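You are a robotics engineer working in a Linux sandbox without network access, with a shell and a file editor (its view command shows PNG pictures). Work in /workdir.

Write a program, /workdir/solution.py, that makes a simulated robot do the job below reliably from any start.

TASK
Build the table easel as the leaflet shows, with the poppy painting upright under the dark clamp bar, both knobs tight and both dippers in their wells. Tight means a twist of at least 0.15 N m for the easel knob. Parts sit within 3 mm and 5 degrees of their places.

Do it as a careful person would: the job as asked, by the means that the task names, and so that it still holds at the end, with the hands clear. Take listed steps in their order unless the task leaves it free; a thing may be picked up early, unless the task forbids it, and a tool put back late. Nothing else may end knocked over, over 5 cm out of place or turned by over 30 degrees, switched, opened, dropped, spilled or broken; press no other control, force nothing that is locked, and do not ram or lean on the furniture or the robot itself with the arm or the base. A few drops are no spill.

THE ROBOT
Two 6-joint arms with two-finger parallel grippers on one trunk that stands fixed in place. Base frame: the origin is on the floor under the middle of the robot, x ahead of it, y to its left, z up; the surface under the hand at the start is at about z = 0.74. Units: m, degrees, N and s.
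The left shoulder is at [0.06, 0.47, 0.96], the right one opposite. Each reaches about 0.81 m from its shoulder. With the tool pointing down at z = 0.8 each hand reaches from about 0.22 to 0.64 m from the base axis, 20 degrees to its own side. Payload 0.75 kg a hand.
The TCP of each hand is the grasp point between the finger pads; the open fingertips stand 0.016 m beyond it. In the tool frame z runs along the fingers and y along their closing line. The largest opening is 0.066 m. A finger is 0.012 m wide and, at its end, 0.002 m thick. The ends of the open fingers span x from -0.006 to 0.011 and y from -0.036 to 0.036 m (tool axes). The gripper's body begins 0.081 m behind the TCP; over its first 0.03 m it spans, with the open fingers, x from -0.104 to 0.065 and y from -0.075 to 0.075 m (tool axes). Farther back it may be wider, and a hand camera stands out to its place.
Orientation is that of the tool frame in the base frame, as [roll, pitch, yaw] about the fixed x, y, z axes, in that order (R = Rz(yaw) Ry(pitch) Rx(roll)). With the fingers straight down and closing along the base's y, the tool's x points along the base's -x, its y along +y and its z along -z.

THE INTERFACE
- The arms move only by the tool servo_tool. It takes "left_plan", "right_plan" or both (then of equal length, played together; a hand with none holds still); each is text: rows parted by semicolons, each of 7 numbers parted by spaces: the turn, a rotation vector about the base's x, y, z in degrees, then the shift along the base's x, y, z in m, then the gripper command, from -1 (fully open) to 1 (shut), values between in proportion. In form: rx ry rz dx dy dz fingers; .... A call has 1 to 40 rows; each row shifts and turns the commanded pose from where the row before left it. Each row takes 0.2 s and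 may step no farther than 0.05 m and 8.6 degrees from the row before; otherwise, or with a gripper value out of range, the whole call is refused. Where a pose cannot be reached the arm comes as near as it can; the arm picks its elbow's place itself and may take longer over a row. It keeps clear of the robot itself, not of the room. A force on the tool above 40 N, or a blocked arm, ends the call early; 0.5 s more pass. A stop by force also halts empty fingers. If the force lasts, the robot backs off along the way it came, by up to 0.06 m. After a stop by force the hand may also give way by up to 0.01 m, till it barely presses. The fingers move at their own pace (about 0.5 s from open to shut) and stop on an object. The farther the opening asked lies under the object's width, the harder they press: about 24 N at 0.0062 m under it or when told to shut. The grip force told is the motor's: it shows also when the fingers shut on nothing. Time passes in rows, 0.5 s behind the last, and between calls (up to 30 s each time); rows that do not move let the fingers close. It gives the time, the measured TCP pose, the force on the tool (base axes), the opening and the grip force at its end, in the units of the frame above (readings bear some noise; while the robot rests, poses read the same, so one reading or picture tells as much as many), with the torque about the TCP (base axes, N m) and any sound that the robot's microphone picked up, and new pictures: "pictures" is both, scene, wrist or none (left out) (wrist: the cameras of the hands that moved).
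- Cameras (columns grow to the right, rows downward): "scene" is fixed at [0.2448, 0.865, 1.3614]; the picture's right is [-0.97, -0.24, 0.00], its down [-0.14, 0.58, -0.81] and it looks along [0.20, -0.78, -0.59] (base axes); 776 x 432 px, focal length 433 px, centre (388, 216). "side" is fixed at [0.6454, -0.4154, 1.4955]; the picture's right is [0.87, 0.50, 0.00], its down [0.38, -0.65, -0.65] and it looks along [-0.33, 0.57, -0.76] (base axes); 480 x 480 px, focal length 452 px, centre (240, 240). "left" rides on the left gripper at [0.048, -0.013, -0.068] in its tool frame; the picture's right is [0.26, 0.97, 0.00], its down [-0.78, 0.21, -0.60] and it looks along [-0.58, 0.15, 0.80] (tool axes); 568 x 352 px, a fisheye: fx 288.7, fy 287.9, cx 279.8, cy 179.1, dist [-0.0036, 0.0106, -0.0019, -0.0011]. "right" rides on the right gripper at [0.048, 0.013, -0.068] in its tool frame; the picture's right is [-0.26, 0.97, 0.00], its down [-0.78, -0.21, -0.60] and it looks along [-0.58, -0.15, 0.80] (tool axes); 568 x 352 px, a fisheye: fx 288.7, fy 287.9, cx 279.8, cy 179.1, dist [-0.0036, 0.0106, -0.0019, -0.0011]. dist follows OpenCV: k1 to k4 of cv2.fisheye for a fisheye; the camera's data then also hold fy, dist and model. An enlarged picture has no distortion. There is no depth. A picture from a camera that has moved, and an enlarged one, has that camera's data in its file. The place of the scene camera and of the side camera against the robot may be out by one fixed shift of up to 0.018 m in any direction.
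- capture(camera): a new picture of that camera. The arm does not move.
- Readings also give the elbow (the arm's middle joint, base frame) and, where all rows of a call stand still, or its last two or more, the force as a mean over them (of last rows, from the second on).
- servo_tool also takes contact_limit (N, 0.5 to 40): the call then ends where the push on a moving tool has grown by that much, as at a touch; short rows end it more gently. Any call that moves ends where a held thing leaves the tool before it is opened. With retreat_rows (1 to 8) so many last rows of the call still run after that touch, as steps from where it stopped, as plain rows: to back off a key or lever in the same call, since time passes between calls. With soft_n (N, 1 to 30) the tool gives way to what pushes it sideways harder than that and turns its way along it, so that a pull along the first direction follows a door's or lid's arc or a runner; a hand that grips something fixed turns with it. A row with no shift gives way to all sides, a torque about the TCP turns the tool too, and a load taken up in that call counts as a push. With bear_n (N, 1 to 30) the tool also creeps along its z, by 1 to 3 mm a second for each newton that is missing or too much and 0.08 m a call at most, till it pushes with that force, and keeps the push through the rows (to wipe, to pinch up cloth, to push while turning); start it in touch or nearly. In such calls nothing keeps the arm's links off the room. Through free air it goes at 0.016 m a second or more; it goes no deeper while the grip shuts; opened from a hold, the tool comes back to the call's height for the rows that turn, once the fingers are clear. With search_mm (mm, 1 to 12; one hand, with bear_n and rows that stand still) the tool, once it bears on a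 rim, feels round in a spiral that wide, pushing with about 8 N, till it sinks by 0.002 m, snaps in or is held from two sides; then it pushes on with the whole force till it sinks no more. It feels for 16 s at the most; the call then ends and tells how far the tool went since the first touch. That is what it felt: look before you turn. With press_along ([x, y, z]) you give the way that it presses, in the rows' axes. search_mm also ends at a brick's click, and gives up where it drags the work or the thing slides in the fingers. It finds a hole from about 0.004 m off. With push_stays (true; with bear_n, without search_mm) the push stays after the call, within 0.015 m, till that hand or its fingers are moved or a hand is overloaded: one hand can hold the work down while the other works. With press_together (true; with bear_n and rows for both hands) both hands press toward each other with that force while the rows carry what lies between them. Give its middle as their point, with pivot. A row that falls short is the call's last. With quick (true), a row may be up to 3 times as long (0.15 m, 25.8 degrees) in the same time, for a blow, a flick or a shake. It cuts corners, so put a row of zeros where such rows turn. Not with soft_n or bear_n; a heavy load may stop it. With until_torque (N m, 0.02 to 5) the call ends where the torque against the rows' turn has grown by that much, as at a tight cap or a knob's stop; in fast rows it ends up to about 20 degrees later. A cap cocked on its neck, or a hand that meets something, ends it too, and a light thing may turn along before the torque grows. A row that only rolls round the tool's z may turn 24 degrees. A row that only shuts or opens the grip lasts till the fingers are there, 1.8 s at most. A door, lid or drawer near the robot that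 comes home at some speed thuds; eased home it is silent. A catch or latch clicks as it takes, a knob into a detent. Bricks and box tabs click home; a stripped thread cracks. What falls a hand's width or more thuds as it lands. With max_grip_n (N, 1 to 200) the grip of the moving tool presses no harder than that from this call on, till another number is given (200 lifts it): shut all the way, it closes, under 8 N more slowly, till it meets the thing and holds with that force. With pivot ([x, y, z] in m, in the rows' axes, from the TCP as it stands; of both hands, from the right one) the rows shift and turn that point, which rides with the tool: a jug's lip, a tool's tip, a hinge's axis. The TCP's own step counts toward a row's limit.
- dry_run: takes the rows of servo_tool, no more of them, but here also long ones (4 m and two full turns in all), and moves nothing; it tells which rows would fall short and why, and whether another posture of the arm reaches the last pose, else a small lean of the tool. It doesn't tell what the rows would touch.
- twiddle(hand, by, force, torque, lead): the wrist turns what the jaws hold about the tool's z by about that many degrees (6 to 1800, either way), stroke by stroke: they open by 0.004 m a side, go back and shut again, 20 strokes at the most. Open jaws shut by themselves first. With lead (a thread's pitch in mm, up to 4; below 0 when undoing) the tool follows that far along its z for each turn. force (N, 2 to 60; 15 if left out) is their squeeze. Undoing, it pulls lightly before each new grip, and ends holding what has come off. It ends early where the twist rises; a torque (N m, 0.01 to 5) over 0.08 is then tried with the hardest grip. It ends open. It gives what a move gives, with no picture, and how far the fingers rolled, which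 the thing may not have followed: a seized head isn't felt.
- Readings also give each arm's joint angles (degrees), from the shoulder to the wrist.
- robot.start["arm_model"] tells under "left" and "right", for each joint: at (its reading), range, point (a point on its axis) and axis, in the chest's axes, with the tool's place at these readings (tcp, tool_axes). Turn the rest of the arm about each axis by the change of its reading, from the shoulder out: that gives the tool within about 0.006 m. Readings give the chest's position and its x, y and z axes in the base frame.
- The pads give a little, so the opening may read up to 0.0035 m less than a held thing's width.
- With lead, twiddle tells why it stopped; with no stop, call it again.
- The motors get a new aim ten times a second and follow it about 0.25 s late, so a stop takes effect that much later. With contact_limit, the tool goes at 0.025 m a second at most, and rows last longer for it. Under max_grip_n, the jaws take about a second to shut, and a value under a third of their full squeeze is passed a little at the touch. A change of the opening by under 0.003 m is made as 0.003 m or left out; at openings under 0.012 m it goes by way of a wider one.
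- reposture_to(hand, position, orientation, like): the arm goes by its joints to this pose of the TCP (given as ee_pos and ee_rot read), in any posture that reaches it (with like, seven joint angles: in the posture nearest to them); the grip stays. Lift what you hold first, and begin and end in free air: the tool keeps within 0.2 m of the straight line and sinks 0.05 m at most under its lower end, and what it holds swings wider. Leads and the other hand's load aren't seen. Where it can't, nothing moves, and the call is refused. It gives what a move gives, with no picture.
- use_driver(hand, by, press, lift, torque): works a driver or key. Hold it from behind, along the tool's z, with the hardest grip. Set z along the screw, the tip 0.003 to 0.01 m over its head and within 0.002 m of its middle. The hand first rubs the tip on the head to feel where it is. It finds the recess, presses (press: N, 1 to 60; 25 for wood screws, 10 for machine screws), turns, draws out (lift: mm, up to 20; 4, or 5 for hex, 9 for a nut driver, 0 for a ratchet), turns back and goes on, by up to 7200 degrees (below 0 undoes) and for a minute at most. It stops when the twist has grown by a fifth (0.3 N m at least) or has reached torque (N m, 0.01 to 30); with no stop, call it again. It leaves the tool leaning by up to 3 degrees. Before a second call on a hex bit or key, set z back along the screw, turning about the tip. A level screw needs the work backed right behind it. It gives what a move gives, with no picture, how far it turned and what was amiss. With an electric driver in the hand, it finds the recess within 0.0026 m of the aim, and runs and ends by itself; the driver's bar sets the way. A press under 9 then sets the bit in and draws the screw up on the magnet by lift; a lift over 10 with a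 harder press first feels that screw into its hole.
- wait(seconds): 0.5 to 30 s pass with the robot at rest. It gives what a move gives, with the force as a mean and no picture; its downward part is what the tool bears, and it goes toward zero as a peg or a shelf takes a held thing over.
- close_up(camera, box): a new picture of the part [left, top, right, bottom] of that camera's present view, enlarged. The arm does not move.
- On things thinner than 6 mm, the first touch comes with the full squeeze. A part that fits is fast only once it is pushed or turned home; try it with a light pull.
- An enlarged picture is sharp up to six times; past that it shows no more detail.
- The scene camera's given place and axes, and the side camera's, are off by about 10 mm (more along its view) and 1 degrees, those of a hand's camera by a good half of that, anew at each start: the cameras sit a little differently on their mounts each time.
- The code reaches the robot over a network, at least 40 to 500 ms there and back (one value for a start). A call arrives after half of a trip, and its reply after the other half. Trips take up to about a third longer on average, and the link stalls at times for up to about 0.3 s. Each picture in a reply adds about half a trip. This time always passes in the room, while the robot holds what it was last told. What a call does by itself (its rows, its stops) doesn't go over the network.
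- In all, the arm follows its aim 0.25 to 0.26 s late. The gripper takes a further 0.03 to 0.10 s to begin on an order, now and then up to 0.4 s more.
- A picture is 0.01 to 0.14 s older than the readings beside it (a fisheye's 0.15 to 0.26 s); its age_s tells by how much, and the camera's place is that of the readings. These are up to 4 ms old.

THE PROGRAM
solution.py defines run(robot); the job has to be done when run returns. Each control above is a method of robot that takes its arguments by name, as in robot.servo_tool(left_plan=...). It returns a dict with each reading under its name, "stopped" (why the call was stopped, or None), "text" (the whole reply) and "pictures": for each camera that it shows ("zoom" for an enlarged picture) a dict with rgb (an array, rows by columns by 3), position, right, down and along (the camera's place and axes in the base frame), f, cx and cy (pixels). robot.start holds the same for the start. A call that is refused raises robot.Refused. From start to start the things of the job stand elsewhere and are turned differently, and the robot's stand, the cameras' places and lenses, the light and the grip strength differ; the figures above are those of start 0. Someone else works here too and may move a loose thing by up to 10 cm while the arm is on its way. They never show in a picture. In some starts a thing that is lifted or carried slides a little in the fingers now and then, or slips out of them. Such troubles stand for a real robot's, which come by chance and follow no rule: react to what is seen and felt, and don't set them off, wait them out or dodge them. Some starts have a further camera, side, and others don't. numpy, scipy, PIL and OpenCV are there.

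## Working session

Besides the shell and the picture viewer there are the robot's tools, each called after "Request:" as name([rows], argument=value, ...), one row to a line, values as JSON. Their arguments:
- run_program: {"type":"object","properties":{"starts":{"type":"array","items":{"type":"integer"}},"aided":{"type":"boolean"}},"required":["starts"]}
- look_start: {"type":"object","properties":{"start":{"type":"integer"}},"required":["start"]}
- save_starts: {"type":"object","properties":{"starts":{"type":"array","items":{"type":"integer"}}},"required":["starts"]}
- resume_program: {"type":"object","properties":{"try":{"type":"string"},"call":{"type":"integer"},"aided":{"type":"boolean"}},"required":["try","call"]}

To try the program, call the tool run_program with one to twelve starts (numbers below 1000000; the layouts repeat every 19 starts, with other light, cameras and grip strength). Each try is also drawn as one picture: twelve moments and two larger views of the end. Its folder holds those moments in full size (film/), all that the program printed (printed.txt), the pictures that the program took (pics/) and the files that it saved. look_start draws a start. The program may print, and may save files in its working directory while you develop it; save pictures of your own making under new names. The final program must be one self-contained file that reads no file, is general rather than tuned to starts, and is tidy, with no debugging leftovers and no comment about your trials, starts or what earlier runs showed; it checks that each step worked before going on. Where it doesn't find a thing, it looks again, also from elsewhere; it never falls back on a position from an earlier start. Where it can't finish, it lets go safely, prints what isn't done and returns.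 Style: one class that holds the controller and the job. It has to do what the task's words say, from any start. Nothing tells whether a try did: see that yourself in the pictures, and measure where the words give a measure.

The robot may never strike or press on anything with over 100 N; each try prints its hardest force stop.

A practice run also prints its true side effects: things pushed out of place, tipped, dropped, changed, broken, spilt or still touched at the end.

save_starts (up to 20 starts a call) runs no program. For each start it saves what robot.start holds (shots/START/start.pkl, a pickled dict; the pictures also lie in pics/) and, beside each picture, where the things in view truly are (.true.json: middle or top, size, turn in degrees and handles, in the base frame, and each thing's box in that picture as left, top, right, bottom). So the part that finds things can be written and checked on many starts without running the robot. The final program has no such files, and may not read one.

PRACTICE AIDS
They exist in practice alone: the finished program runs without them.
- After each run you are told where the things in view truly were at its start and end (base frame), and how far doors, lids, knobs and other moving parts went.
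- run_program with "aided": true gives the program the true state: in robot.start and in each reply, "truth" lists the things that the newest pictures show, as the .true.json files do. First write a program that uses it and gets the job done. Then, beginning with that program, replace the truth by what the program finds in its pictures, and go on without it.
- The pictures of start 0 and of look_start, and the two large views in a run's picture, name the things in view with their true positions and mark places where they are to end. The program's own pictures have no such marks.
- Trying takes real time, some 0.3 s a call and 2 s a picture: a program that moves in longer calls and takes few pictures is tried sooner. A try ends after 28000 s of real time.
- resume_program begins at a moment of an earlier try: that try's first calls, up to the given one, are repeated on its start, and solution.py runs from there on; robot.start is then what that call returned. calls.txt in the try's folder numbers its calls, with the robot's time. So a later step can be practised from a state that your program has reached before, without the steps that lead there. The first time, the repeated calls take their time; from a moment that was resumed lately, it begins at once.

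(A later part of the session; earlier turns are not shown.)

```bash
cd /workdir; ls; wc -l src/*.py dev/*.py solution.py; ls runs; cat src/10_geometry.py src/20_shapes.py
```

```text
dev
pics
runs
shots
solution.py
src
start0
tools
view
   162 src/10_geometry.py
   174 src/20_shapes.py
   109 src/30_vision.py
    52 src/35_parts.py
    33 src/40_head.py
   141 src/50_belief.py
    54 src/55_looking.py
   158 src/60_motion.py
    60 src/70_handling.py
    88 dev/aid.py
    58 dev/bot.py
    32 dev/cal1.py
    23 dev/cal2.py
    29 dev/cal3.py
    20 dev/cal4.py
   943 dev/easel.py
    10 dev/fr.py
    10 dev/fr2.py
     5 dev/fr3.py
    31 dev/fr4.py
    28 dev/geo.py
    17 dev/geo2.py
    19 dev/geo3.py
    52 dev/kin.py
    46 dev/lab.py
    13 dev/layouts.py
    34 dev/reach.py
    36 dev/shapefit.py
    30 dev/shapes.py
    29 dev/shapes_p.py
    18 dev/t1.py
    11 dev/tv.py
   165 dev/vision.py
    32 solution.py
  2722 total
002_start5
003_start10
004_start0
005_start11
006_start10
006_start11
006_start8
007_start10
007_start11
007_start8
008_start10
009_start10
010_start11
011_start11
012_start11
013_start11
"""Builds the table easel: posts, ledge, painting, clamp bar, head rail, knobs and dippers.

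Lengths are in millimetres and angles in degrees; a pose is a 4 x 4 matrix. A Kalman filter holds
the poses of the parts and the errors of the arms and cameras. It is fed by laying the edges of the
parts' models on those in the pictures. Grips and paths are planned against the same models.
"""
from itertools import product
from types import SimpleNamespace as Record

import cv2
import numpy as np
from scipy.ndimage import gaussian_filter1d
from scipy.spatial.transform import Rotation

DEG = np.pi / 180
X, Y, Z = np.eye(3)


# ---------------------------------------------------------------- poses

def unit(v):
    return v / (np.linalg.norm(v, axis=-1, keepdims=True) + 1e-12)


def pose(rotation, place):
    T = np.zeros(np.broadcast_shapes(np.shape(rotation)[:-2], np.shape(place)[:-1]) + (4, 4))
    T[..., :3, :3], T[..., :3, 3], T[..., 3, 3] = rotation, place, 1
    return T


def shift(x=0., y=0., z=0.):
    return pose(np.eye(3), np.stack(np.broadcast_arrays(x, y, z), -1))


def turn(axis, degrees):
    angle = np.asarray(degrees)[..., None, None] * DEG
    K = np.cross(np.eye(3), axis)
    return pose(np.eye(3) + np.sin(angle) * K + (1 - np.cos(angle)) * (K @ K), np.zeros(3))


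def inverse(T):
    back = np.swapaxes(T[..., :3, :3], -1, -2)
    return pose(back, -(back @ T[..., :3, 3:])[..., 0])


def apply(T, points):
    return np.asarray(points) @ np.swapaxes(T[..., :3, :3], -1, -2) + (T[..., None, :3, 3] if T.ndim > 2 else T[:3, 3])


def twist(change):
    """The pose for a rotation vector (degrees) and a shift."""
    return pose(cv2.Rodrigues(np.asarray(change[:3], float) * DEG)[0], change[3:])


def untwist(T):
    return np.r_[Rotation.from_matrix(T[:3, :3]).as_rotvec(degrees=True), T[:3, 3]]


def step_between(A, B):
    """The turn and the shift, in base axes, that lead from pose A to pose B."""
    return untwist(pose(B[:3, :3] @ A[:3, :3].T, B[:3, 3] - A[:3, 3]))


def blend(A, B, share):
    step = step_between(A, B) * share
    return pose(twist(step)[:3, :3] @ A[:3, :3], A[:3, 3] + step[3:])


def adjoint(T):
    """Takes a small twist from the frame T into the frame that T is given in."""
    R = T[:3, :3]
    return np.block([[R, np.zeros((3, 3))], [np.cross(np.eye(3), T[:3, 3]) @ R * DEG, R]])


def spread(turning=0., shifting=0., pivot=(0, 0, 0)):
    """The covariance of a pose that may be off by so much about and along its axes."""
    A = adjoint(shift(*pivot))
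    return A @ np.diag(np.r_[np.broadcast_to(turning, 3), np.broadcast_to(shifting, 3)] ** 2.) @ A.T


def heading(direction):
    return np.arctan2(direction[..., 1], direction[..., 0]) / DEG


def wrap(degrees):
    return (degrees + 180) % 360 - 180


def grid(*axes):
    return [a.ravel() for a in np.meshgrid(*axes, indexing='ij')]


# ---------------------------------------------------------------- arms

HANDS = ('left', 'right')
OTHER = {'left': 'right', 'right': 'left'}
SENSE = {'left': np.array([-1, 1, 1, -1, 1, -1]), 'right': np.ones(6)}
SHOULDER = {'left': shift(60, 470, 960), 'right': shift(60, -470, 960)}
ELBOW_OFFSET, UPPER_ARM, FOREARM, HAND_LENGTH = 60., 300., 300., 199.7
JOINT_LOW = np.array([-90, -70, 20, -171, 12, -171])
JOINT_HIGH = np.array([90, 66, 150, 171, 122, 171])
PARKED = np.array([5., -25, 95, 0, 90, 0])
FULL_OPENING = 66.


def links(hand, q):
    """The poses, from the shoulder, of the upper arm, the forearm, the wrist and the tool."""
    q = np.moveaxis(q * SENSE[hand], -1, 0)
    upper = turn(Z, q[0]) @ turn(Y, q[1])
    fore = upper @ shift(ELBOW_OFFSET, 0, UPPER_ARM) @ turn(Y, q[2])
    wrist = fore @ shift(z=FOREARM) @ turn(Z, q[3]) @ turn(Y, q[4])
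    return upper, fore, wrist, wrist @ turn(Z, q[5]) @ shift(z=HAND_LENGTH)


def joint_twists(hand, q):
    """Columns: the twist, in the shoulder's frame, for one degree of each joint."""
    upper, fore, wrist, _ = links(hand, q)
    axes = np.array([Z, upper[:3, 1], fore[:3, 1], fore[:3, 2], wrist[:3, 1], wrist[:3, 2]]) * SENSE[hand][:, None]
    points = np.array([link[:3, 3] for link in (upper, upper, fore, wrist, wrist, wrist)])
    return np.c_[axes, np.cross(points, axes) * DEG].T


def solve_arm(hand, T):
    """The joint angles for tool poses given from the shoulder, and how far the arm stays from being stretched."""
    wrist = T[..., :3, 3] - HAND_LENGTH * T[..., :3, 2]
    upper, distance = np.hypot(ELBOW_OFFSET, UPPER_ARM), np.linalg.norm(wrist, axis=-1)
    bend = np.arccos(np.clip((distance ** 2 - upper ** 2 - FOREARM ** 2) / (2 * upper * FOREARM), -1, 1))
    pitch = np.arccos(wrist[..., 2] / distance) - np.arctan2(FOREARM * np.sin(bend), upper + FOREARM * np.cos(bend))
    crook = np.arctan2(ELBOW_OFFSET, UPPER_ARM)
    W = turn(Y, -(pitch + bend) / DEG) @ turn(Z, -heading(wrist)) @ T
    q = np.stack([heading(wrist) * DEG, pitch - crook, bend + crook, np.arctan2(W[..., 1, 2], W[..., 0, 2]),
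                  np.arccos(np.clip(W[..., 2, 2], -1, 1)), np.arctan2(W[..., 2, 1], -W[..., 2, 0])], -1)
    return q / DEG * SENSE[hand], upper + FOREARM - distance


def joint_room(q):
    """Degrees left before a joint meets its limit, the wrist straightens or the gripper meets the forearm."""
    folded = JOINT_HIGH[4] + 30 * np.minimum(np.cos(q[..., 5] * DEG), 0) - q[..., 4]
    return np.minimum(np.minimum(q - JOINT_LOW, JOINT_HIGH - q).min(-1), folded)


def dead_band(hand, q):
    """How far the aim of each joint must lie from it before friction lets it move back, and forth."""
    reach = np.hypot(*links(hand, q)[2][:2, 3])
    return -np.array([.15, .7 + .0026 * reach, .7, .12, .35, .1]), np.array([.15, 0, .1, .12, .1, .1])


def read_pose(reply, hand):
    rotation = Rotation.from_euler('xyz', reply[hand + '_ee_rot'], degrees=True).as_matrix()
    return pose(rotation, np.multiply(reply[hand + '_ee_pos'], 1000))


def read_joints(reply, hand):
    """The joint angles of a reply, refined by its tool pose."""
    q = np.delete(np.array(reply[hand + '_joint angles'], float), 2)
    tool = links(hand, q)[3]
    weight = np.array([1, 1, 1, .5, .5, .5])
    J = adjoint(inverse(tool)) @ joint_twists(hand, q) * weight[:, None]
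    miss = untwist(inverse(SHOULDER[hand] @ tool) @ read_pose(reply, hand)) * weight
    return q + np.linalg.solve(J.T @ J + np.eye(6), J.T @ miss)


# ---------------------------------------------------------------- models of the things

ANY, WOOD, BOARD, BLACK = range(4)
TABLE_HEIGHT = 740.
BOARD_TOP, RACK_TOP = 9., 25.
POST_X, POST_LENGTH, STUD_TIP, SOCKET_DEPTH = 75., 240., 260., 40.
MAST = shift(0, 12.4, 63.1) @ turn(X, -10)    # between the sockets' mouths, z along the posts
WELLS = shift([-35, 35], -74.2, 10)
LEDGE_THICKNESS, PAINTING_HEIGHT, HEAD_THICKNESS = 14., 150., 14.
UNDERSIDE = [(0, k) for k in range(4)]
TOPSIDE = [(1, k) for k in range(4)]


def rectangle(x0, x1, y0, y1, z):
    return np.array([[x0, y0, z], [x1, y0, z], [x1, y1, z], [x0, y1, z]], float)


def square(half, z, x=0):
    return rectangle(x - half, x + half, -half, half, z)


def piece(solids=(), edges=(), tubes=()):
    """Solids have eight corners; an edge has two ends, the normals of its two faces, a bevel and a material."""
    return Record(solids=list(solids), edges=list(edges), tubes=list(tubes))


def joined(pieces):
    return piece(*(sum((getattr(p, key) for p in pieces), []) for key in ('solids', 'edges', 'tubes')))


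def placed(part, T):
    R = T[:3, :3]
    return piece([apply(T, s) for s in part.solids],
                 [(apply(T, a), apply(T, b), R @ m, R @ n, *rest) for a, b, m, n, *rest in part.edges])


def prism(rings, material=WOOD, bevel=0., skip=()):
    """A body through level rectangles. Skip names edges to leave out: (ring, side), or a corner."""
    rings = np.array(rings)
    after = np.roll(rings, -1, 1)
    sides = unit(np.cross(after[:-1] - rings[:-1], rings[1:] - rings[:-1]))
    faces = np.concatenate([[[-Z] * 4], sides, [[Z] * 4]])
    edges = [(rings[i, k], after[i, k], faces[i, k], faces[i + 1, k], bevel, material)
             for i, k in product(range(len(rings)), range(4)) if (i, k) not in skip]
    edges += [(rings[i, k], rings[i + 1, k], sides[i, k - 1], sides[i, k], bevel, material)
              for i, k in product(range(len(sides)), range(4)) if k not in skip]
    return piece(np.concatenate([rings[:-1], rings[1:]], 1), edges)


def block(x0, x1, y0, y1, z0, z1, material=WOOD, bevel=1., skip=()):
    return prism([rectangle(x0, x1, y0, y1, z0), rectangle(x0, x1, y0, y1, z1)], material, bevel, skip)


def bulk(*extent):
    return piece(block(*extent).solids)


def mouth(ring):
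    return piece(edges=[(a, b, Z, unit(np.cross(Z, b - a)), 0., WOOD) for a, b in zip(ring, np.roll(ring, -1, 0))])


def hoop(centre, radius, up, outward, material=WOOD, count=24):
    axes = turn(Z, np.arange(count) * 360 / count)[:, :3, :3]
    return piece(edges=[(centre + radius * R[:, 0] - .01 * R[:, 1], centre + radius * R[:, 0] + .01 * R[:, 1],
                         up * Z, outward * R[:, 0], 0., material) for R in axes])


def tube(radius, z0, z1, material):
    half = (radius - .2) / np.sqrt(2)
    core = np.r_[square(half, z0), square(half, z1)]
    return piece([core, apply(turn(Z, 45), core)], tubes=[(radius, z0, z1, material)])


def finger(side):
    def ring(x0, x1, y0, y1, z):
        return rectangle(x0, x1, *sorted([side * y0, side * y1]), z)
    return [prism([ring(-19.1, 18.5, 5, 23.9, -34), ring(-1.45, 8.5, 0, 1.6, 16)], BLACK, skip=UNDERSIDE),
            piece([np.r_[ring(-31, 32, 5, 26, -48), ring(-22, 21, 4, 23, -34.5)],
                   np.r_[ring(-31, 32, 5, 26, -74), ring(-31, 32, 5, 26, -48)]])]


def palm(side):
    return [bulk(-35, 35, -77, 77, -103, -74), bulk(-35, 20, -22, 22, -142, -103), bulk(-116, -35, -23, 23, -142, -98),
            bulk(20, 70, 13 * side - 14, 13 * side + 14, -103, -69), bulk(-30, 30, -30, 30, -225, -142)]


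def easel_base():
    parts = [block(-91, 91, -105, -44.2, 2, 22, bevel=0),
             block(-59, 59, 71.7, 97.8, 2, 17.5, skip=[(0, 1), (0, 3), (1, 1), (1, 3), 0, 1, 2, 3])]
    for side, well in zip((-1, 1), WELLS):
        socket = joined([block(-15.6, 15.6, -15.6, 15.6, -50, 0), mouth(square(8.15, 0))])
        parts += [block(POST_X * side - 16, POST_X * side + 16, -44.2, 104.6, 2, 22, skip=[(0, 0), (1, 0), 0, 1]),
                  hoop(np.r_[well[:2, 3], 22], 21.55, 1, -1), placed(socket, MAST @ shift(POST_X * side))]
    return parts


def model(pieces):
    """Joins the pieces and spreads sample points over their edges."""
    whole, samples = joined(pieces), []
    for a, b, m, n, bevel, material in whole.edges:
        length = np.linalg.norm(b - a)
        count = int(np.clip(np.sqrt(length), 1, 24))
        samples += [np.r_[a + (b - a) * (k + .75) / (count + .5), (b - a) / length, m, n, bevel, material]
                    for k in range(count)]
    return Record(samples=np.reshape(samples, (-1, 14)), tubes=whole.tubes, solids=np.array(whole.solids))


SLAB = block(-120, 120, -160, 160, 2, BOARD_TOP, BOARD)
MODELS = {kind: model(pieces) for kind, pieces in {
    'base': easel_base(),
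    'post': [prism([square(6, 0), square(8, 4), square(8, 235), square(5.5, POST_LENGTH)]), tube(3, 241, 257, ANY)],
    'ledge': [block(-110, 110, -30, 16.2, 0, LEDGE_THICKNESS, skip=[(1, 0)]),
              block(-110, 110, -30, -16.2, LEDGE_THICKNESS, 21.8, skip=UNDERSIDE),
              mouth(square(8.7, LEDGE_THICKNESS, -POST_X)), mouth(square(8.7, LEDGE_THICKNESS, POST_X))],
    'painting': [block(-100, 100, -2, 2, 0, PAINTING_HEIGHT, ANY, 0)],
    'clamp bar': [block(-95, 95, -24, 16.2, 0, 19.8), block(-25, 25, -24, -16, -7, 0, skip=TOPSIDE),
                  mouth(square(8.7, 19.8, -POST_X)), mouth(square(8.7, 19.8, POST_X))],
    'head rail': [block(-92, 92, -12, 12, 0, HEAD_THICKNESS)]
    + [hoop(np.array([x, 0, HEAD_THICKNESS]), 3.75, 1, -1, count=12) for x in (-POST_X, POST_X)],
    'knob': [tube(13.8, 1.7, 17.2, BLACK), hoop(1.7 * Z, 13.8, -1, 1, BLACK), hoop(17.2 * Z, 13.8, 1, 1, BLACK)],
    'dipper': [tube(20, 0, 38, ANY), hoop(0 * Z, 20, -1, 1, ANY), hoop(39.5 * Z, 21, 1, 1, ANY)],
    'left board': [SLAB] + [block(-110, 49, y - 5.2, y + 5.2, BOARD_TOP, 25.2, skip=UNDERSIDE) for y in (-60, 60)],
    'right board': [SLAB, block(-50, 50, 122.6, 147.4, BOARD_TOP, 39, skip=UNDERSIDE)]
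    + [block(x - 5.2, x + 5.2, -65.2, 59.6, BOARD_TOP, 25.2, skip=UNDERSIDE) for x in (-40, 40)],
    'finger+': finger(1), 'finger-': finger(-1), 'left palm': palm(-1), 'right palm': palm(1),
    'upper arm': [bulk(-30, 30, -35, 35, -30, UPPER_ARM + 25), bulk(-30, 90, -35, 35, UPPER_ARM - 30, UPPER_ARM + 30)],
    'forearm': [bulk(-25, 25, -35, 35, -25, FOREARM + 20)],
}.items()}


# ---------------------------------------------------------------- solids

FACES = np.array([[0, 3, 2, 1], [4, 5, 6, 7], [0, 1, 5, 4], [1, 2, 6, 5], [2, 3, 7, 6], [3, 0, 4, 7]])
EDGES = np.array([[0, 1], [1, 2], [0, 4], [2, 6]])


def carried(T, solids):
    """The solids at one pose or at many."""
    return apply(T, solids.reshape(-1, 3)).reshape(T.shape[:-2] + solids.shape)


def face_normals(solids):
    corners = solids[:, FACES]
    return unit(np.cross(corners[:, :, 2] - corners[:, :, 0], corners[:, :, 3] - corners[:, :, 1]))


def hidden(points, eye, solids):
    """Which points a solid hides from the eye. One that the eye lies in or on hides nothing."""
    normals = face_normals(solids)
    levels = (normals * solids[:, FACES[:, 0]]).sum(-1)
    near = (points @ normals.reshape(-1, 3).T).reshape(len(points), -1, 6) - levels
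    far = normals @ eye - levels
    share = near / np.where(np.abs(near - far) < 1e-9, 1e-9, near - far)
    enter = np.where(near > 0, np.where(far > 0, 2, share), 0).max(-1)
    leave = np.where((near <= 0) & (far > 0), share, 1).min(-1)
    return ((enter < leave) & (far.max(-1) > 12)).any(-1)


def clearance(moving, fixed, enough=30.):
    """For each set of moving solids, their least gap to the fixed ones; below zero where they overlap."""
    low, high = moving.min(2)[:, :, None], moving.max(2)[:, :, None]
    apart = np.maximum(fixed.min(1) - high, low - fixed.max(1)).max(-1)
    gaps, pairs = np.full(len(moving), enough), np.argwhere(apart < enough)
    for start in range(0, len(pairs), 2000):
        case, i, j = pairs[start:start + 2000].T
        A, B = moving[case, i], fixed[j]
        a, b = (S[:, EDGES[:, 1]] - S[:, EDGES[:, 0]] for S in (A, B))
        axes = np.concatenate([face_normals(A), face_normals(B), unit(np.cross(a[:, :, None], b[:, None])).reshape(-1, 16, 3)], 1)
        a, b = A @ axes.transpose(0, 2, 1), B @ axes.transpose(0, 2, 1)
        gap = np.maximum(a.min(1) - b.max(1), b.min(1) - a.max(1))
        np.minimum.at(gaps, case, np.where(np.abs(axes).sum(-1) > .9, gap, -np.inf).max(1))
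    return gaps
```

```bash
cd /workdir; cat src/30_vision.py src/35_parts.py src/40_head.py src/50_belief.py
```

```text
# ---------------------------------------------------------------- pictures

def camera_pose(picture):
    return pose(np.c_[picture['right'], picture['down'], picture['along']], np.multiply(picture['position'], 1000))


def pixels(picture, points):
    """Where points given in the camera's frame show in the picture."""
    if picture.get('model') == 'fisheye':
        radius = np.hypot(points[..., :1], points[..., 1:2]) + 1e-9
        angle = np.arctan2(radius, points[..., 2:])
        bent = angle * np.polyval([*picture['dist'][::-1], 1], angle ** 2)
        return points[..., :2] * bent / radius * [picture['f'], picture['fy']] + [picture['cx'], picture['cy']]
    return points[..., :2] / np.maximum(points[..., 2:], 1e-3) * picture['f'] + [picture['cx'], picture['cy']]


def in_frame(picture, points, border=4):
    uv = pixels(picture, points)
    return (points[..., 2] > 10) & np.all((uv > border) & (uv < np.subtract(picture['rgb'].shape[1::-1], border)), -1)


def colours(picture):
    """Log brightness, red over blue and red over green."""
    logs = np.log(picture['rgb'].astype(np.float32) + 20)
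    return np.dstack([logs.mean(2), logs[..., 0] - logs[..., 2], logs[..., 0] - logs[..., 1]])


def table_tint(picture):
    """The colour cast of the pale surfaces, which is mostly that of the table."""
    tones = colours(picture)[::3, ::3].reshape(-1, 3)
    tones = tones[picture['rgb'][::3, ::3].max(2).ravel() < 250]
    pale = tones[tones[:, 0] > np.percentile(tones[:, 0], 90) - .25]
    return np.float32([0, *np.median(pale[:, 1:], 0)])


def ramp(value, zero, one):
    return np.clip((value - zero) / (one - zero), 0, 1)


def likeness(tones):
    """How much the tones look like each material."""
    light, warmth = tones[..., 0], tones[..., 1]
    return np.stack([np.ones_like(light), ramp(warmth, .06, .22), ramp(warmth, 0, -.08),
                     ramp(light, 5, 4.5) * ramp(warmth, .25, .12)])


def outline(body, picture, eye, blockers):
    """The model's edge points that the picture shows. The eye's pose and the blockers are in the model's frame."""
    points, along, m, n, bevel, material = np.split(body.samples, [3, 6, 9, 12, 13], 1)
    ray = unit(eye[:3, 3] - points)
    least, most = np.sort([(m * ray).sum(1), (n * ray).sum(1)], 0)
    outward = unit(np.cross(along, ray))
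    outward *= np.where((outward * (m + n)).sum(1, keepdims=True) < 0, -1, 1)
    rim = (least <= 0)[:, None]
    rows = np.c_[points + bevel * (np.where(rim, outward, unit(m + n)) - m - n), points + .4 * unit(m + n),
                 along, outward, rim, material]
    rows = rows[(most > .02) & (rim[:, 0] | (least > .12)) & (np.abs((along * ray).sum(1)) < .97)]
    for radius, z0, z1, material in body.tubes:
        distance = np.hypot(*eye[:2, 3])
        if distance > max(2 * radius, .2 * abs(eye[2, 3])):
            sides = turn(Z, heading(eye[:3, 3]) + np.array([1, -1]) * np.arccos(radius / distance) / DEG)[:, :3, 0]
            rows = np.r_[rows, [np.r_[radius * side + z * Z, (radius + .4) * side + z * Z, Z, side, 1, material]
                                for side, z in product(sides, np.linspace(z0 + 1, z1 - 1, 6))]]
    rows = rows[in_frame(picture, apply(inverse(eye), rows[:, :3]))]
    if len(rows):
        rows = rows[~hidden(rows[:, 3:6], eye[:3, 3], blockers)]
    seen = apply(inverse(eye), rows[:, :3])
    uv = pixels(picture, seen)
    slope = np.stack([(pixels(picture, seen + .01 * axis) - uv) / .01 for axis in eye[:3, :3]], 2)
    tangent = unit(np.einsum('nij,nj->ni', slope, rows[:, 6:9]))
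    normal = tangent[:, ::-1] * [1, -1]
    normal *= np.where(np.einsum('ni,nij,nj->n', normal, slope, rows[:, 9:12]) < 0, -1, 1)[:, None]
    gradient = np.einsum('ni,nij->nj', normal, slope)
    return Record(uv=uv, tangent=tangent, normal=normal, scale=np.linalg.norm(gradient, axis=1), rim=rows[:, 12] > 0,
                  material=rows[:, 13].astype(int), slopes=np.c_[np.cross(rows[:, :3], gradient) * DEG, gradient])


def edges_across(tones, line, reach):
    """The offsets (pixels) and strengths of the five best edges across each point of an outline."""
    steps = np.arange(-reach - 4, reach + 5)
    uv = (line.uv[:, None] + steps[:, None] * line.normal[:, None] - .5).astype(np.float32)
    tangent = line.tangent[:, None].astype(np.float32)
    strips = np.mean([cv2.remap(tones, uv + k * tangent, None, cv2.INTER_LINEAR, borderMode=cv2.BORDER_REPLICATE)
                      for k in (-2.5, -1.2, 0, 1.2, 2.5)], 0)
    change = np.sqrt(gaussian_filter1d(strips, .9, axis=1, order=1, mode='nearest') ** 2 @ [1, 2, 2])
    like = likeness(strips)[line.material, np.arange(len(uv))]
    inside, outside = np.maximum(like[:, :-6], like[:, 1:-5]), np.maximum(like[:, 6:], like[:, 5:-1])
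    fitting = np.where(line.rim[:, None], inside, np.minimum(inside, outside))
    before, peak, after = change[:, 2:-4], change[:, 3:-3], change[:, 4:-2]
    strength = np.where((peak > before) & (peak >= after), peak ** 2 / (peak ** 2 + .03 ** 2) * (.1 + .9 * fitting), 0)
    offset = steps[3:-3] + np.clip(.5 * (before - after) / np.minimum(before - 2 * peak + after, -1e-9), -1, 1)
    best = np.argsort(-strength * np.exp(-.5 * (steps[3:-3] / steps[-1]) ** 2), axis=1)[:, :5]
    return np.take_along_axis(offset, best, 1), np.take_along_axis(strength, best, 1)


def pull_onto_edges(slopes, scale, offset, strength, guess, tries, widths):
    """Moves each try (in standard deviations, from the guess) onto the edges and gives the best."""
    noise = ((.4 * scale) ** 2 + .6) * max(1, len(scale) / 40)
    for width in widths:
        miss = offset - ((tries - guess) @ slopes.T)[..., None]
        weight = strength * np.exp(-.5 * (miss / np.maximum(width * scale, .8)[:, None]) ** 2)
        total = weight.sum(2) + .15
        stiffness = (slopes.T * (weight.sum(2) / total / noise)[:, None]) @ slopes + np.eye(6)
        pull = ((weight * miss).sum(2) / total / noise) @ slopes - tries
        tries = tries + np.linalg.solve(stiffness, pull[..., None])[..., 0]
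    best = np.argmax(np.log(total).sum(1) - (tries ** 2).sum(1))
    return tries[best], np.linalg.inv(stiffness[best]), weight[best].max(1) > .2


# ---------------------------------------------------------------- how each part is held and where it goes

def pinches(width, cost, x=0., y=0., z=0., facing=(0, 180), tilt=0., depth=12.):
    """Tool poses in a part's frame, for all combinations of the values. The fingertips reach depth past the
    point and close along the y axis, turned by facing about z; the tool leans by tilt about the closing line."""
    x, y, z, facing, tilt, depth = grid(*map(np.atleast_1d, (x, y, z, facing, tilt, depth)))
    poses = shift(x, y, z) @ turn(Z, facing) @ turn(Y, tilt) @ turn(X, 180) @ shift(-3, 0, depth - 16)
    return Record(poses=poses, widths=np.full(len(x), float(width)),
                  costs=cost(Record(x=x, y=y, z=z, facing=facing, tilt=tilt, depth=depth)) + 0 * x)


def either(*sets):
    return Record(**{key: np.concatenate([getattr(s, key) for s in sets]) for key in ('poses', 'widths', 'costs')})


QUARTERS = np.arange(4) * 90
AROUND = np.arange(24) * 15
LEANS = np.arange(-55, 56, 5)
STUD_START = POST_LENGTH - SOCKET_DEPTH
STUD_END = STUD_TIP - SOCKET_DEPTH
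CLAMP_LEVEL = LEDGE_THICKNESS + PAINTING_HEIGHT

# Entry is the height over its seat at which a part starts to engage; it is lined up just above that.
PARTS = {
    'post': Record(grips=pinches(16, lambda g: abs(g.z - 125) / 150, z=[100, 125, 150], facing=QUARTERS,
                                 tilt=[sign * t for sign in (1, -1) for t in range(40, 101, 10)], depth=10),
                   twins=turn(Z, QUARTERS), entry=SOCKET_DEPTH, rest=6),
    'ledge': Record(grips=pinches(46.2, lambda g: abs(g.x) / 100, x=[-100, -94, -88, -50, -25, 0, 25, 50, 88, 94, 100],
                                  y=-6.9, z=7, tilt=LEANS, depth=8),
                    twins=np.eye(4)[None], entry=STUD_END, rest=6),
    'painting': Record(grips=pinches(4, lambda g: abs(g.x) / 150, x=np.arange(-88, 89, 11), z=138, tilt=np.arange(-90, 91, 10), depth=10),
                       twins=np.eye(4)[None], entry=10, rest=4),
    'clamp bar': Record(grips=pinches(40.2, lambda g: abs(g.x) / 100, x=np.arange(-84, 85, 14), y=-3.9, z=11, tilt=LEANS, depth=8),
                        twins=np.eye(4)[None], entry=STUD_END - CLAMP_LEVEL, rest=4),
    'head rail': Record(grips=pinches(24, lambda g: abs(g.x) / 100, x=np.arange(-45, 46, 15), z=7, tilt=LEANS, depth=8),
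                        twins=turn(Z, [0, 180]), entry=STUD_END - STUD_START, rest=4),
    'knob': Record(grips=pinches(27.6, lambda g: abs(g.tilt) / 60, z=11, facing=AROUND, tilt=np.arange(-60, 61, 10), depth=6),
                   twins=turn(Z, AROUND), entry=STUD_END - STUD_START - HEAD_THICKNESS, rest=4),
    'dipper': Record(grips=pinches(40, lambda g: abs(g.tilt) / 100, z=28, facing=AROUND, tilt=np.arange(-60, 61, 15), depth=8),
                     twins=turn(Z, AROUND), entry=12, rest=3),
}
SEATS = {
    'post': MAST @ shift([POST_X, -POST_X], 0, -SOCKET_DEPTH),
    'ledge': MAST[None],
    'painting': MAST @ shift(0, [-11.5], LEDGE_THICKNESS),
    'clamp bar': MAST @ shift(z=[CLAMP_LEVEL]),
    'head rail': MAST @ shift(z=[STUD_START]),
    'knob': MAST @ shift([POST_X, -POST_X], 0, STUD_START + HEAD_THICKNESS),
    'dipper': WELLS,
}


# ---------------------------------------------------------------- the job

VIEW_NOISE = spread(.05, .1)
DRIFT = spread(.12, .4)


class EaselBuilder:
    """Holds what is believed about the scene, the control of the arms and the steps of the job."""

    def __init__(self, robot):
        self.robot = robot
        self.random = np.random.default_rng(0)
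        self.frames, self.covariance = {}, np.zeros((0, 0))
        self.arms, self.lenses, self.tints = {}, dict(robot.start['pictures']), {}
        self.keep_out = np.concatenate([bulk(-300, 170, -900, 900, 0, 880).solids, bulk(170, 1100, -1200, 900, 0, TABLE_HEIGHT).solids])
        self.add('table', None, shift(z=TABLE_HEIGHT), spread([.1, .1, 0], [0, 0, 2]))
        for hand in HANDS:
            start = read_pose(robot.start, hand)
            read = read_joints(robot.start, hand)
            self.arms[hand] = Record(offsets=np.zeros(6), read=read, aim=read + dead_band(hand, read)[0], load=None,
                                     opening=FULL_OPENING, asked=FULL_OPENING)
            self.add(hand + ' shoulder', None, SHOULDER[hand], spread(.4, 5))
            self.add(hand + ' flange', hand + ' shoulder', np.eye(4), spread(1.2, 2.5))
            self.add(hand + ' drift', hand + ' flange', np.eye(4), DRIFT)
            self.add(hand, hand + ' drift', np.eye(4), spread(.3, 1), hand + ' palm')
            self.add(hand + ' camera', hand, inverse(start) @ camera_pose(self.lenses[hand]), spread(.5, 4))
            for finger_name in ('finger+', 'finger-'):
                self.add(f'{hand} {finger_name}', hand, np.eye(4), spread(0, [0, .2, 0]), finger_name)
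        self.fixed_cameras = [name for name in self.lenses if name not in HANDS]
        for name in self.fixed_cameras:
            self.add(name + ' camera', None, camera_pose(self.lenses[name]), spread(.8, [12, 12, 18]))
        self.note(robot.start)

    # ------------------------------------------------------------ belief

    def add(self, name, parent, T, doubt, kind=None):
        """Enters a frame, or enters it anew, with an error that is independent of all others."""
        if name in self.frames:
            slot, kind = self.frames[name].slot, kind or self.frames[name].kind
        else:
            slot = slice(len(self.covariance), len(self.covariance) + 6)
            self.covariance = np.pad(self.covariance, (0, 6))
        self.frames[name] = Record(parent=parent, T=T, slot=slot, kind=kind)
        self.covariance[slot] = self.covariance[:, slot] = 0
        self.covariance[slot, slot] = doubt

    def lineage(self, name):
        return [name] + self.lineage(self.frames[name].parent) if name else []

    def place(self, name):
        frame = self.frames[name]
        return self.place(frame.parent) @ frame.T if frame.parent else frame.T

    def relative(self, name, origin):
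        return inverse(self.place(origin)) @ self.place(name)

    def joints(self, hand):
        return self.arms[hand].read + self.arms[hand].offsets

    def sensitivity(self, name, origin):
        """How the errors of all frames move one frame, in its own axes, against another."""
        J = np.zeros((6, len(self.covariance)))
        ours, theirs = set(self.lineage(name)), set(self.lineage(origin))
        for link in ours ^ theirs:
            frame = self.frames[link]
            if link.endswith('flange'):
                hand = link.split()[0]
                moves = adjoint(self.place(frame.parent)) @ joint_twists(hand, self.joints(hand))
            else:
                moves = adjoint(self.place(link))
            J[:, frame.slot] = moves if link in ours else -moves
        return adjoint(inverse(self.place(name))) @ J

    def doubt(self, name, origin):
        J = self.sensitivity(name, origin)
        return J @ self.covariance @ J.T

    def loosen(self, name, doubt):
        slot = self.frames[name].slot
        self.covariance[slot, slot] += doubt

    def attach(self, name, parent, doubt):
        """From now on the frame moves with another parent."""
        frame, J = self.frames[name], self.sensitivity(name, parent)
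        frame.T, frame.parent = self.relative(name, parent), parent
        self.covariance[frame.slot] = J @ self.covariance
        self.covariance[:, frame.slot] = self.covariance @ J.T
        self.loosen(name, doubt)

    def remember(self):
        return (self.covariance.copy(), {name: frame.T for name, frame in self.frames.items()},
                {hand: arm.offsets for hand, arm in self.arms.items()})

    def restore(self, memory, correction=None):
        """Goes back to a remembered belief, with or without a correction of its errors."""
        self.covariance, poses, offsets = memory[0].copy(), *memory[1:]
        correction = np.zeros(len(self.covariance)) if correction is None else correction
        for name, frame in self.frames.items():
            frame.T = poses[name] @ twist(correction[frame.slot])
        for hand, arm in self.arms.items():
            flange = self.frames[hand + ' flange']
            arm.offsets = offsets[hand] + correction[flange.slot]
            flange.T = links(hand, self.joints(hand))[3]

    def note(self, reply):
        """Takes over the readings of a reply. What was known of a hand's drift fades as it moves."""
        self.reply = reply
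        for hand, arm in self.arms.items():
            before, arm.read = arm.read, read_joints(reply, hand)
            arm.opening = reply[hand + '_gripper_width'] * 1000
            self.frames[hand + ' flange'].T = links(hand, self.joints(hand))[3]
            self.frames[hand + ' finger+'].T = shift(y=arm.opening / 2)
            self.frames[hand + ' finger-'].T = shift(y=-arm.opening / 2)
            drift, kept = self.frames[hand + ' drift'], np.exp(-np.abs(arm.read - before).max() / 40)
            drift.T = twist(untwist(drift.T) * kept)
            self.covariance[drift.slot] *= kept
            self.covariance[:, drift.slot] *= kept
            self.loosen(hand + ' drift', DRIFT * (1 - kept ** 2))
        return reply

    def solids(self, name):
        return carried(self.place(name), MODELS[self.frames[name].kind].solids)

    def arm_solids(self, hand, q):
        upper, fore = (self.place(hand + ' shoulder') @ T for T in links(hand, q)[:2])
        return np.concatenate([carried(upper, MODELS['upper arm'].solids), carried(fore, MODELS['forearm'].solids)], -3)

    def all_solids(self, but=()):
        things = [self.solids(name) for name, frame in self.frames.items() if frame.kind and name not in but]
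        return np.concatenate(things + [self.arm_solids(hand, self.joints(hand)) for hand in HANDS if hand not in but])

    # ------------------------------------------------------------ seeing

    def view(self, camera, picture):
        if camera not in self.tints:
            self.tints[camera] = table_tint(self.lenses[camera])
        return Record(camera=camera, picture=picture, tones=colours(picture) - self.tints[camera])

    def outline_in(self, view, name, nudge=np.zeros(6)):
        body, back = MODELS[self.frames[name].kind], inverse(self.place(name) @ twist(nudge))
        blockers = np.concatenate([body.solids, carried(back, self.all_solids(but=[name]))])
        return outline(body, view.picture, back @ self.place(view.camera + ' camera'), blockers)

    def align(self, view, name, need=.6):
        """Corrects the belief so that the thing's edges lie on those of the view, if enough of them can.
        Gives the share of its edge points that fit, or None if too few are in view."""
        memory, J = self.remember(), self.sensitivity(name, view.camera + ' camera')
        root = np.linalg.cholesky(J @ self.covariance @ J.T + VIEW_NOISE)
        whiten = np.linalg.inv(root).T
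        gain, guess, reach, share = self.covariance @ J.T @ whiten, np.zeros(6), None, None
        for stage in range(5):
            line = self.outline_in(view, name, VIEW_NOISE @ whiten @ guess)
            if len(line.uv) < 12:
                share = share and 0.
                break
            slopes, tries = line.slopes @ root, guess[None]
            if reach is None:
                reach = max(2.5 * np.percentile(np.linalg.norm(slopes, axis=1) / line.scale, 80), 2.5)
                tries = np.r_[tries, self.random.normal(size=(int(min(4 * reach, 60)), 6))]
                need += .15 * ramp(reach, 6, 20)
            found = edges_across(view.tones, line, int(np.clip(reach * np.median(line.scale), 4, 120)))
            widths = np.geomspace(reach / (3 if stage else 5), max(reach / 10, .25), 9)
            guess, rest, fits = pull_onto_edges(slopes, line.scale, *found, guess, tries, widths)
            self.restore(memory, gain @ guess)
            share = fits.mean()
            if reach < 2:
                break
            reach = np.clip(reach / 3.5, 1.2, 25 / 2 ** stage)
        if share and share >= need and guess @ guess < 36:
            self.covariance -= gain @ (np.eye(6) - rest) @ gain.T
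            return share
        self.restore(memory)
        return share and min(share, need - .01)
```

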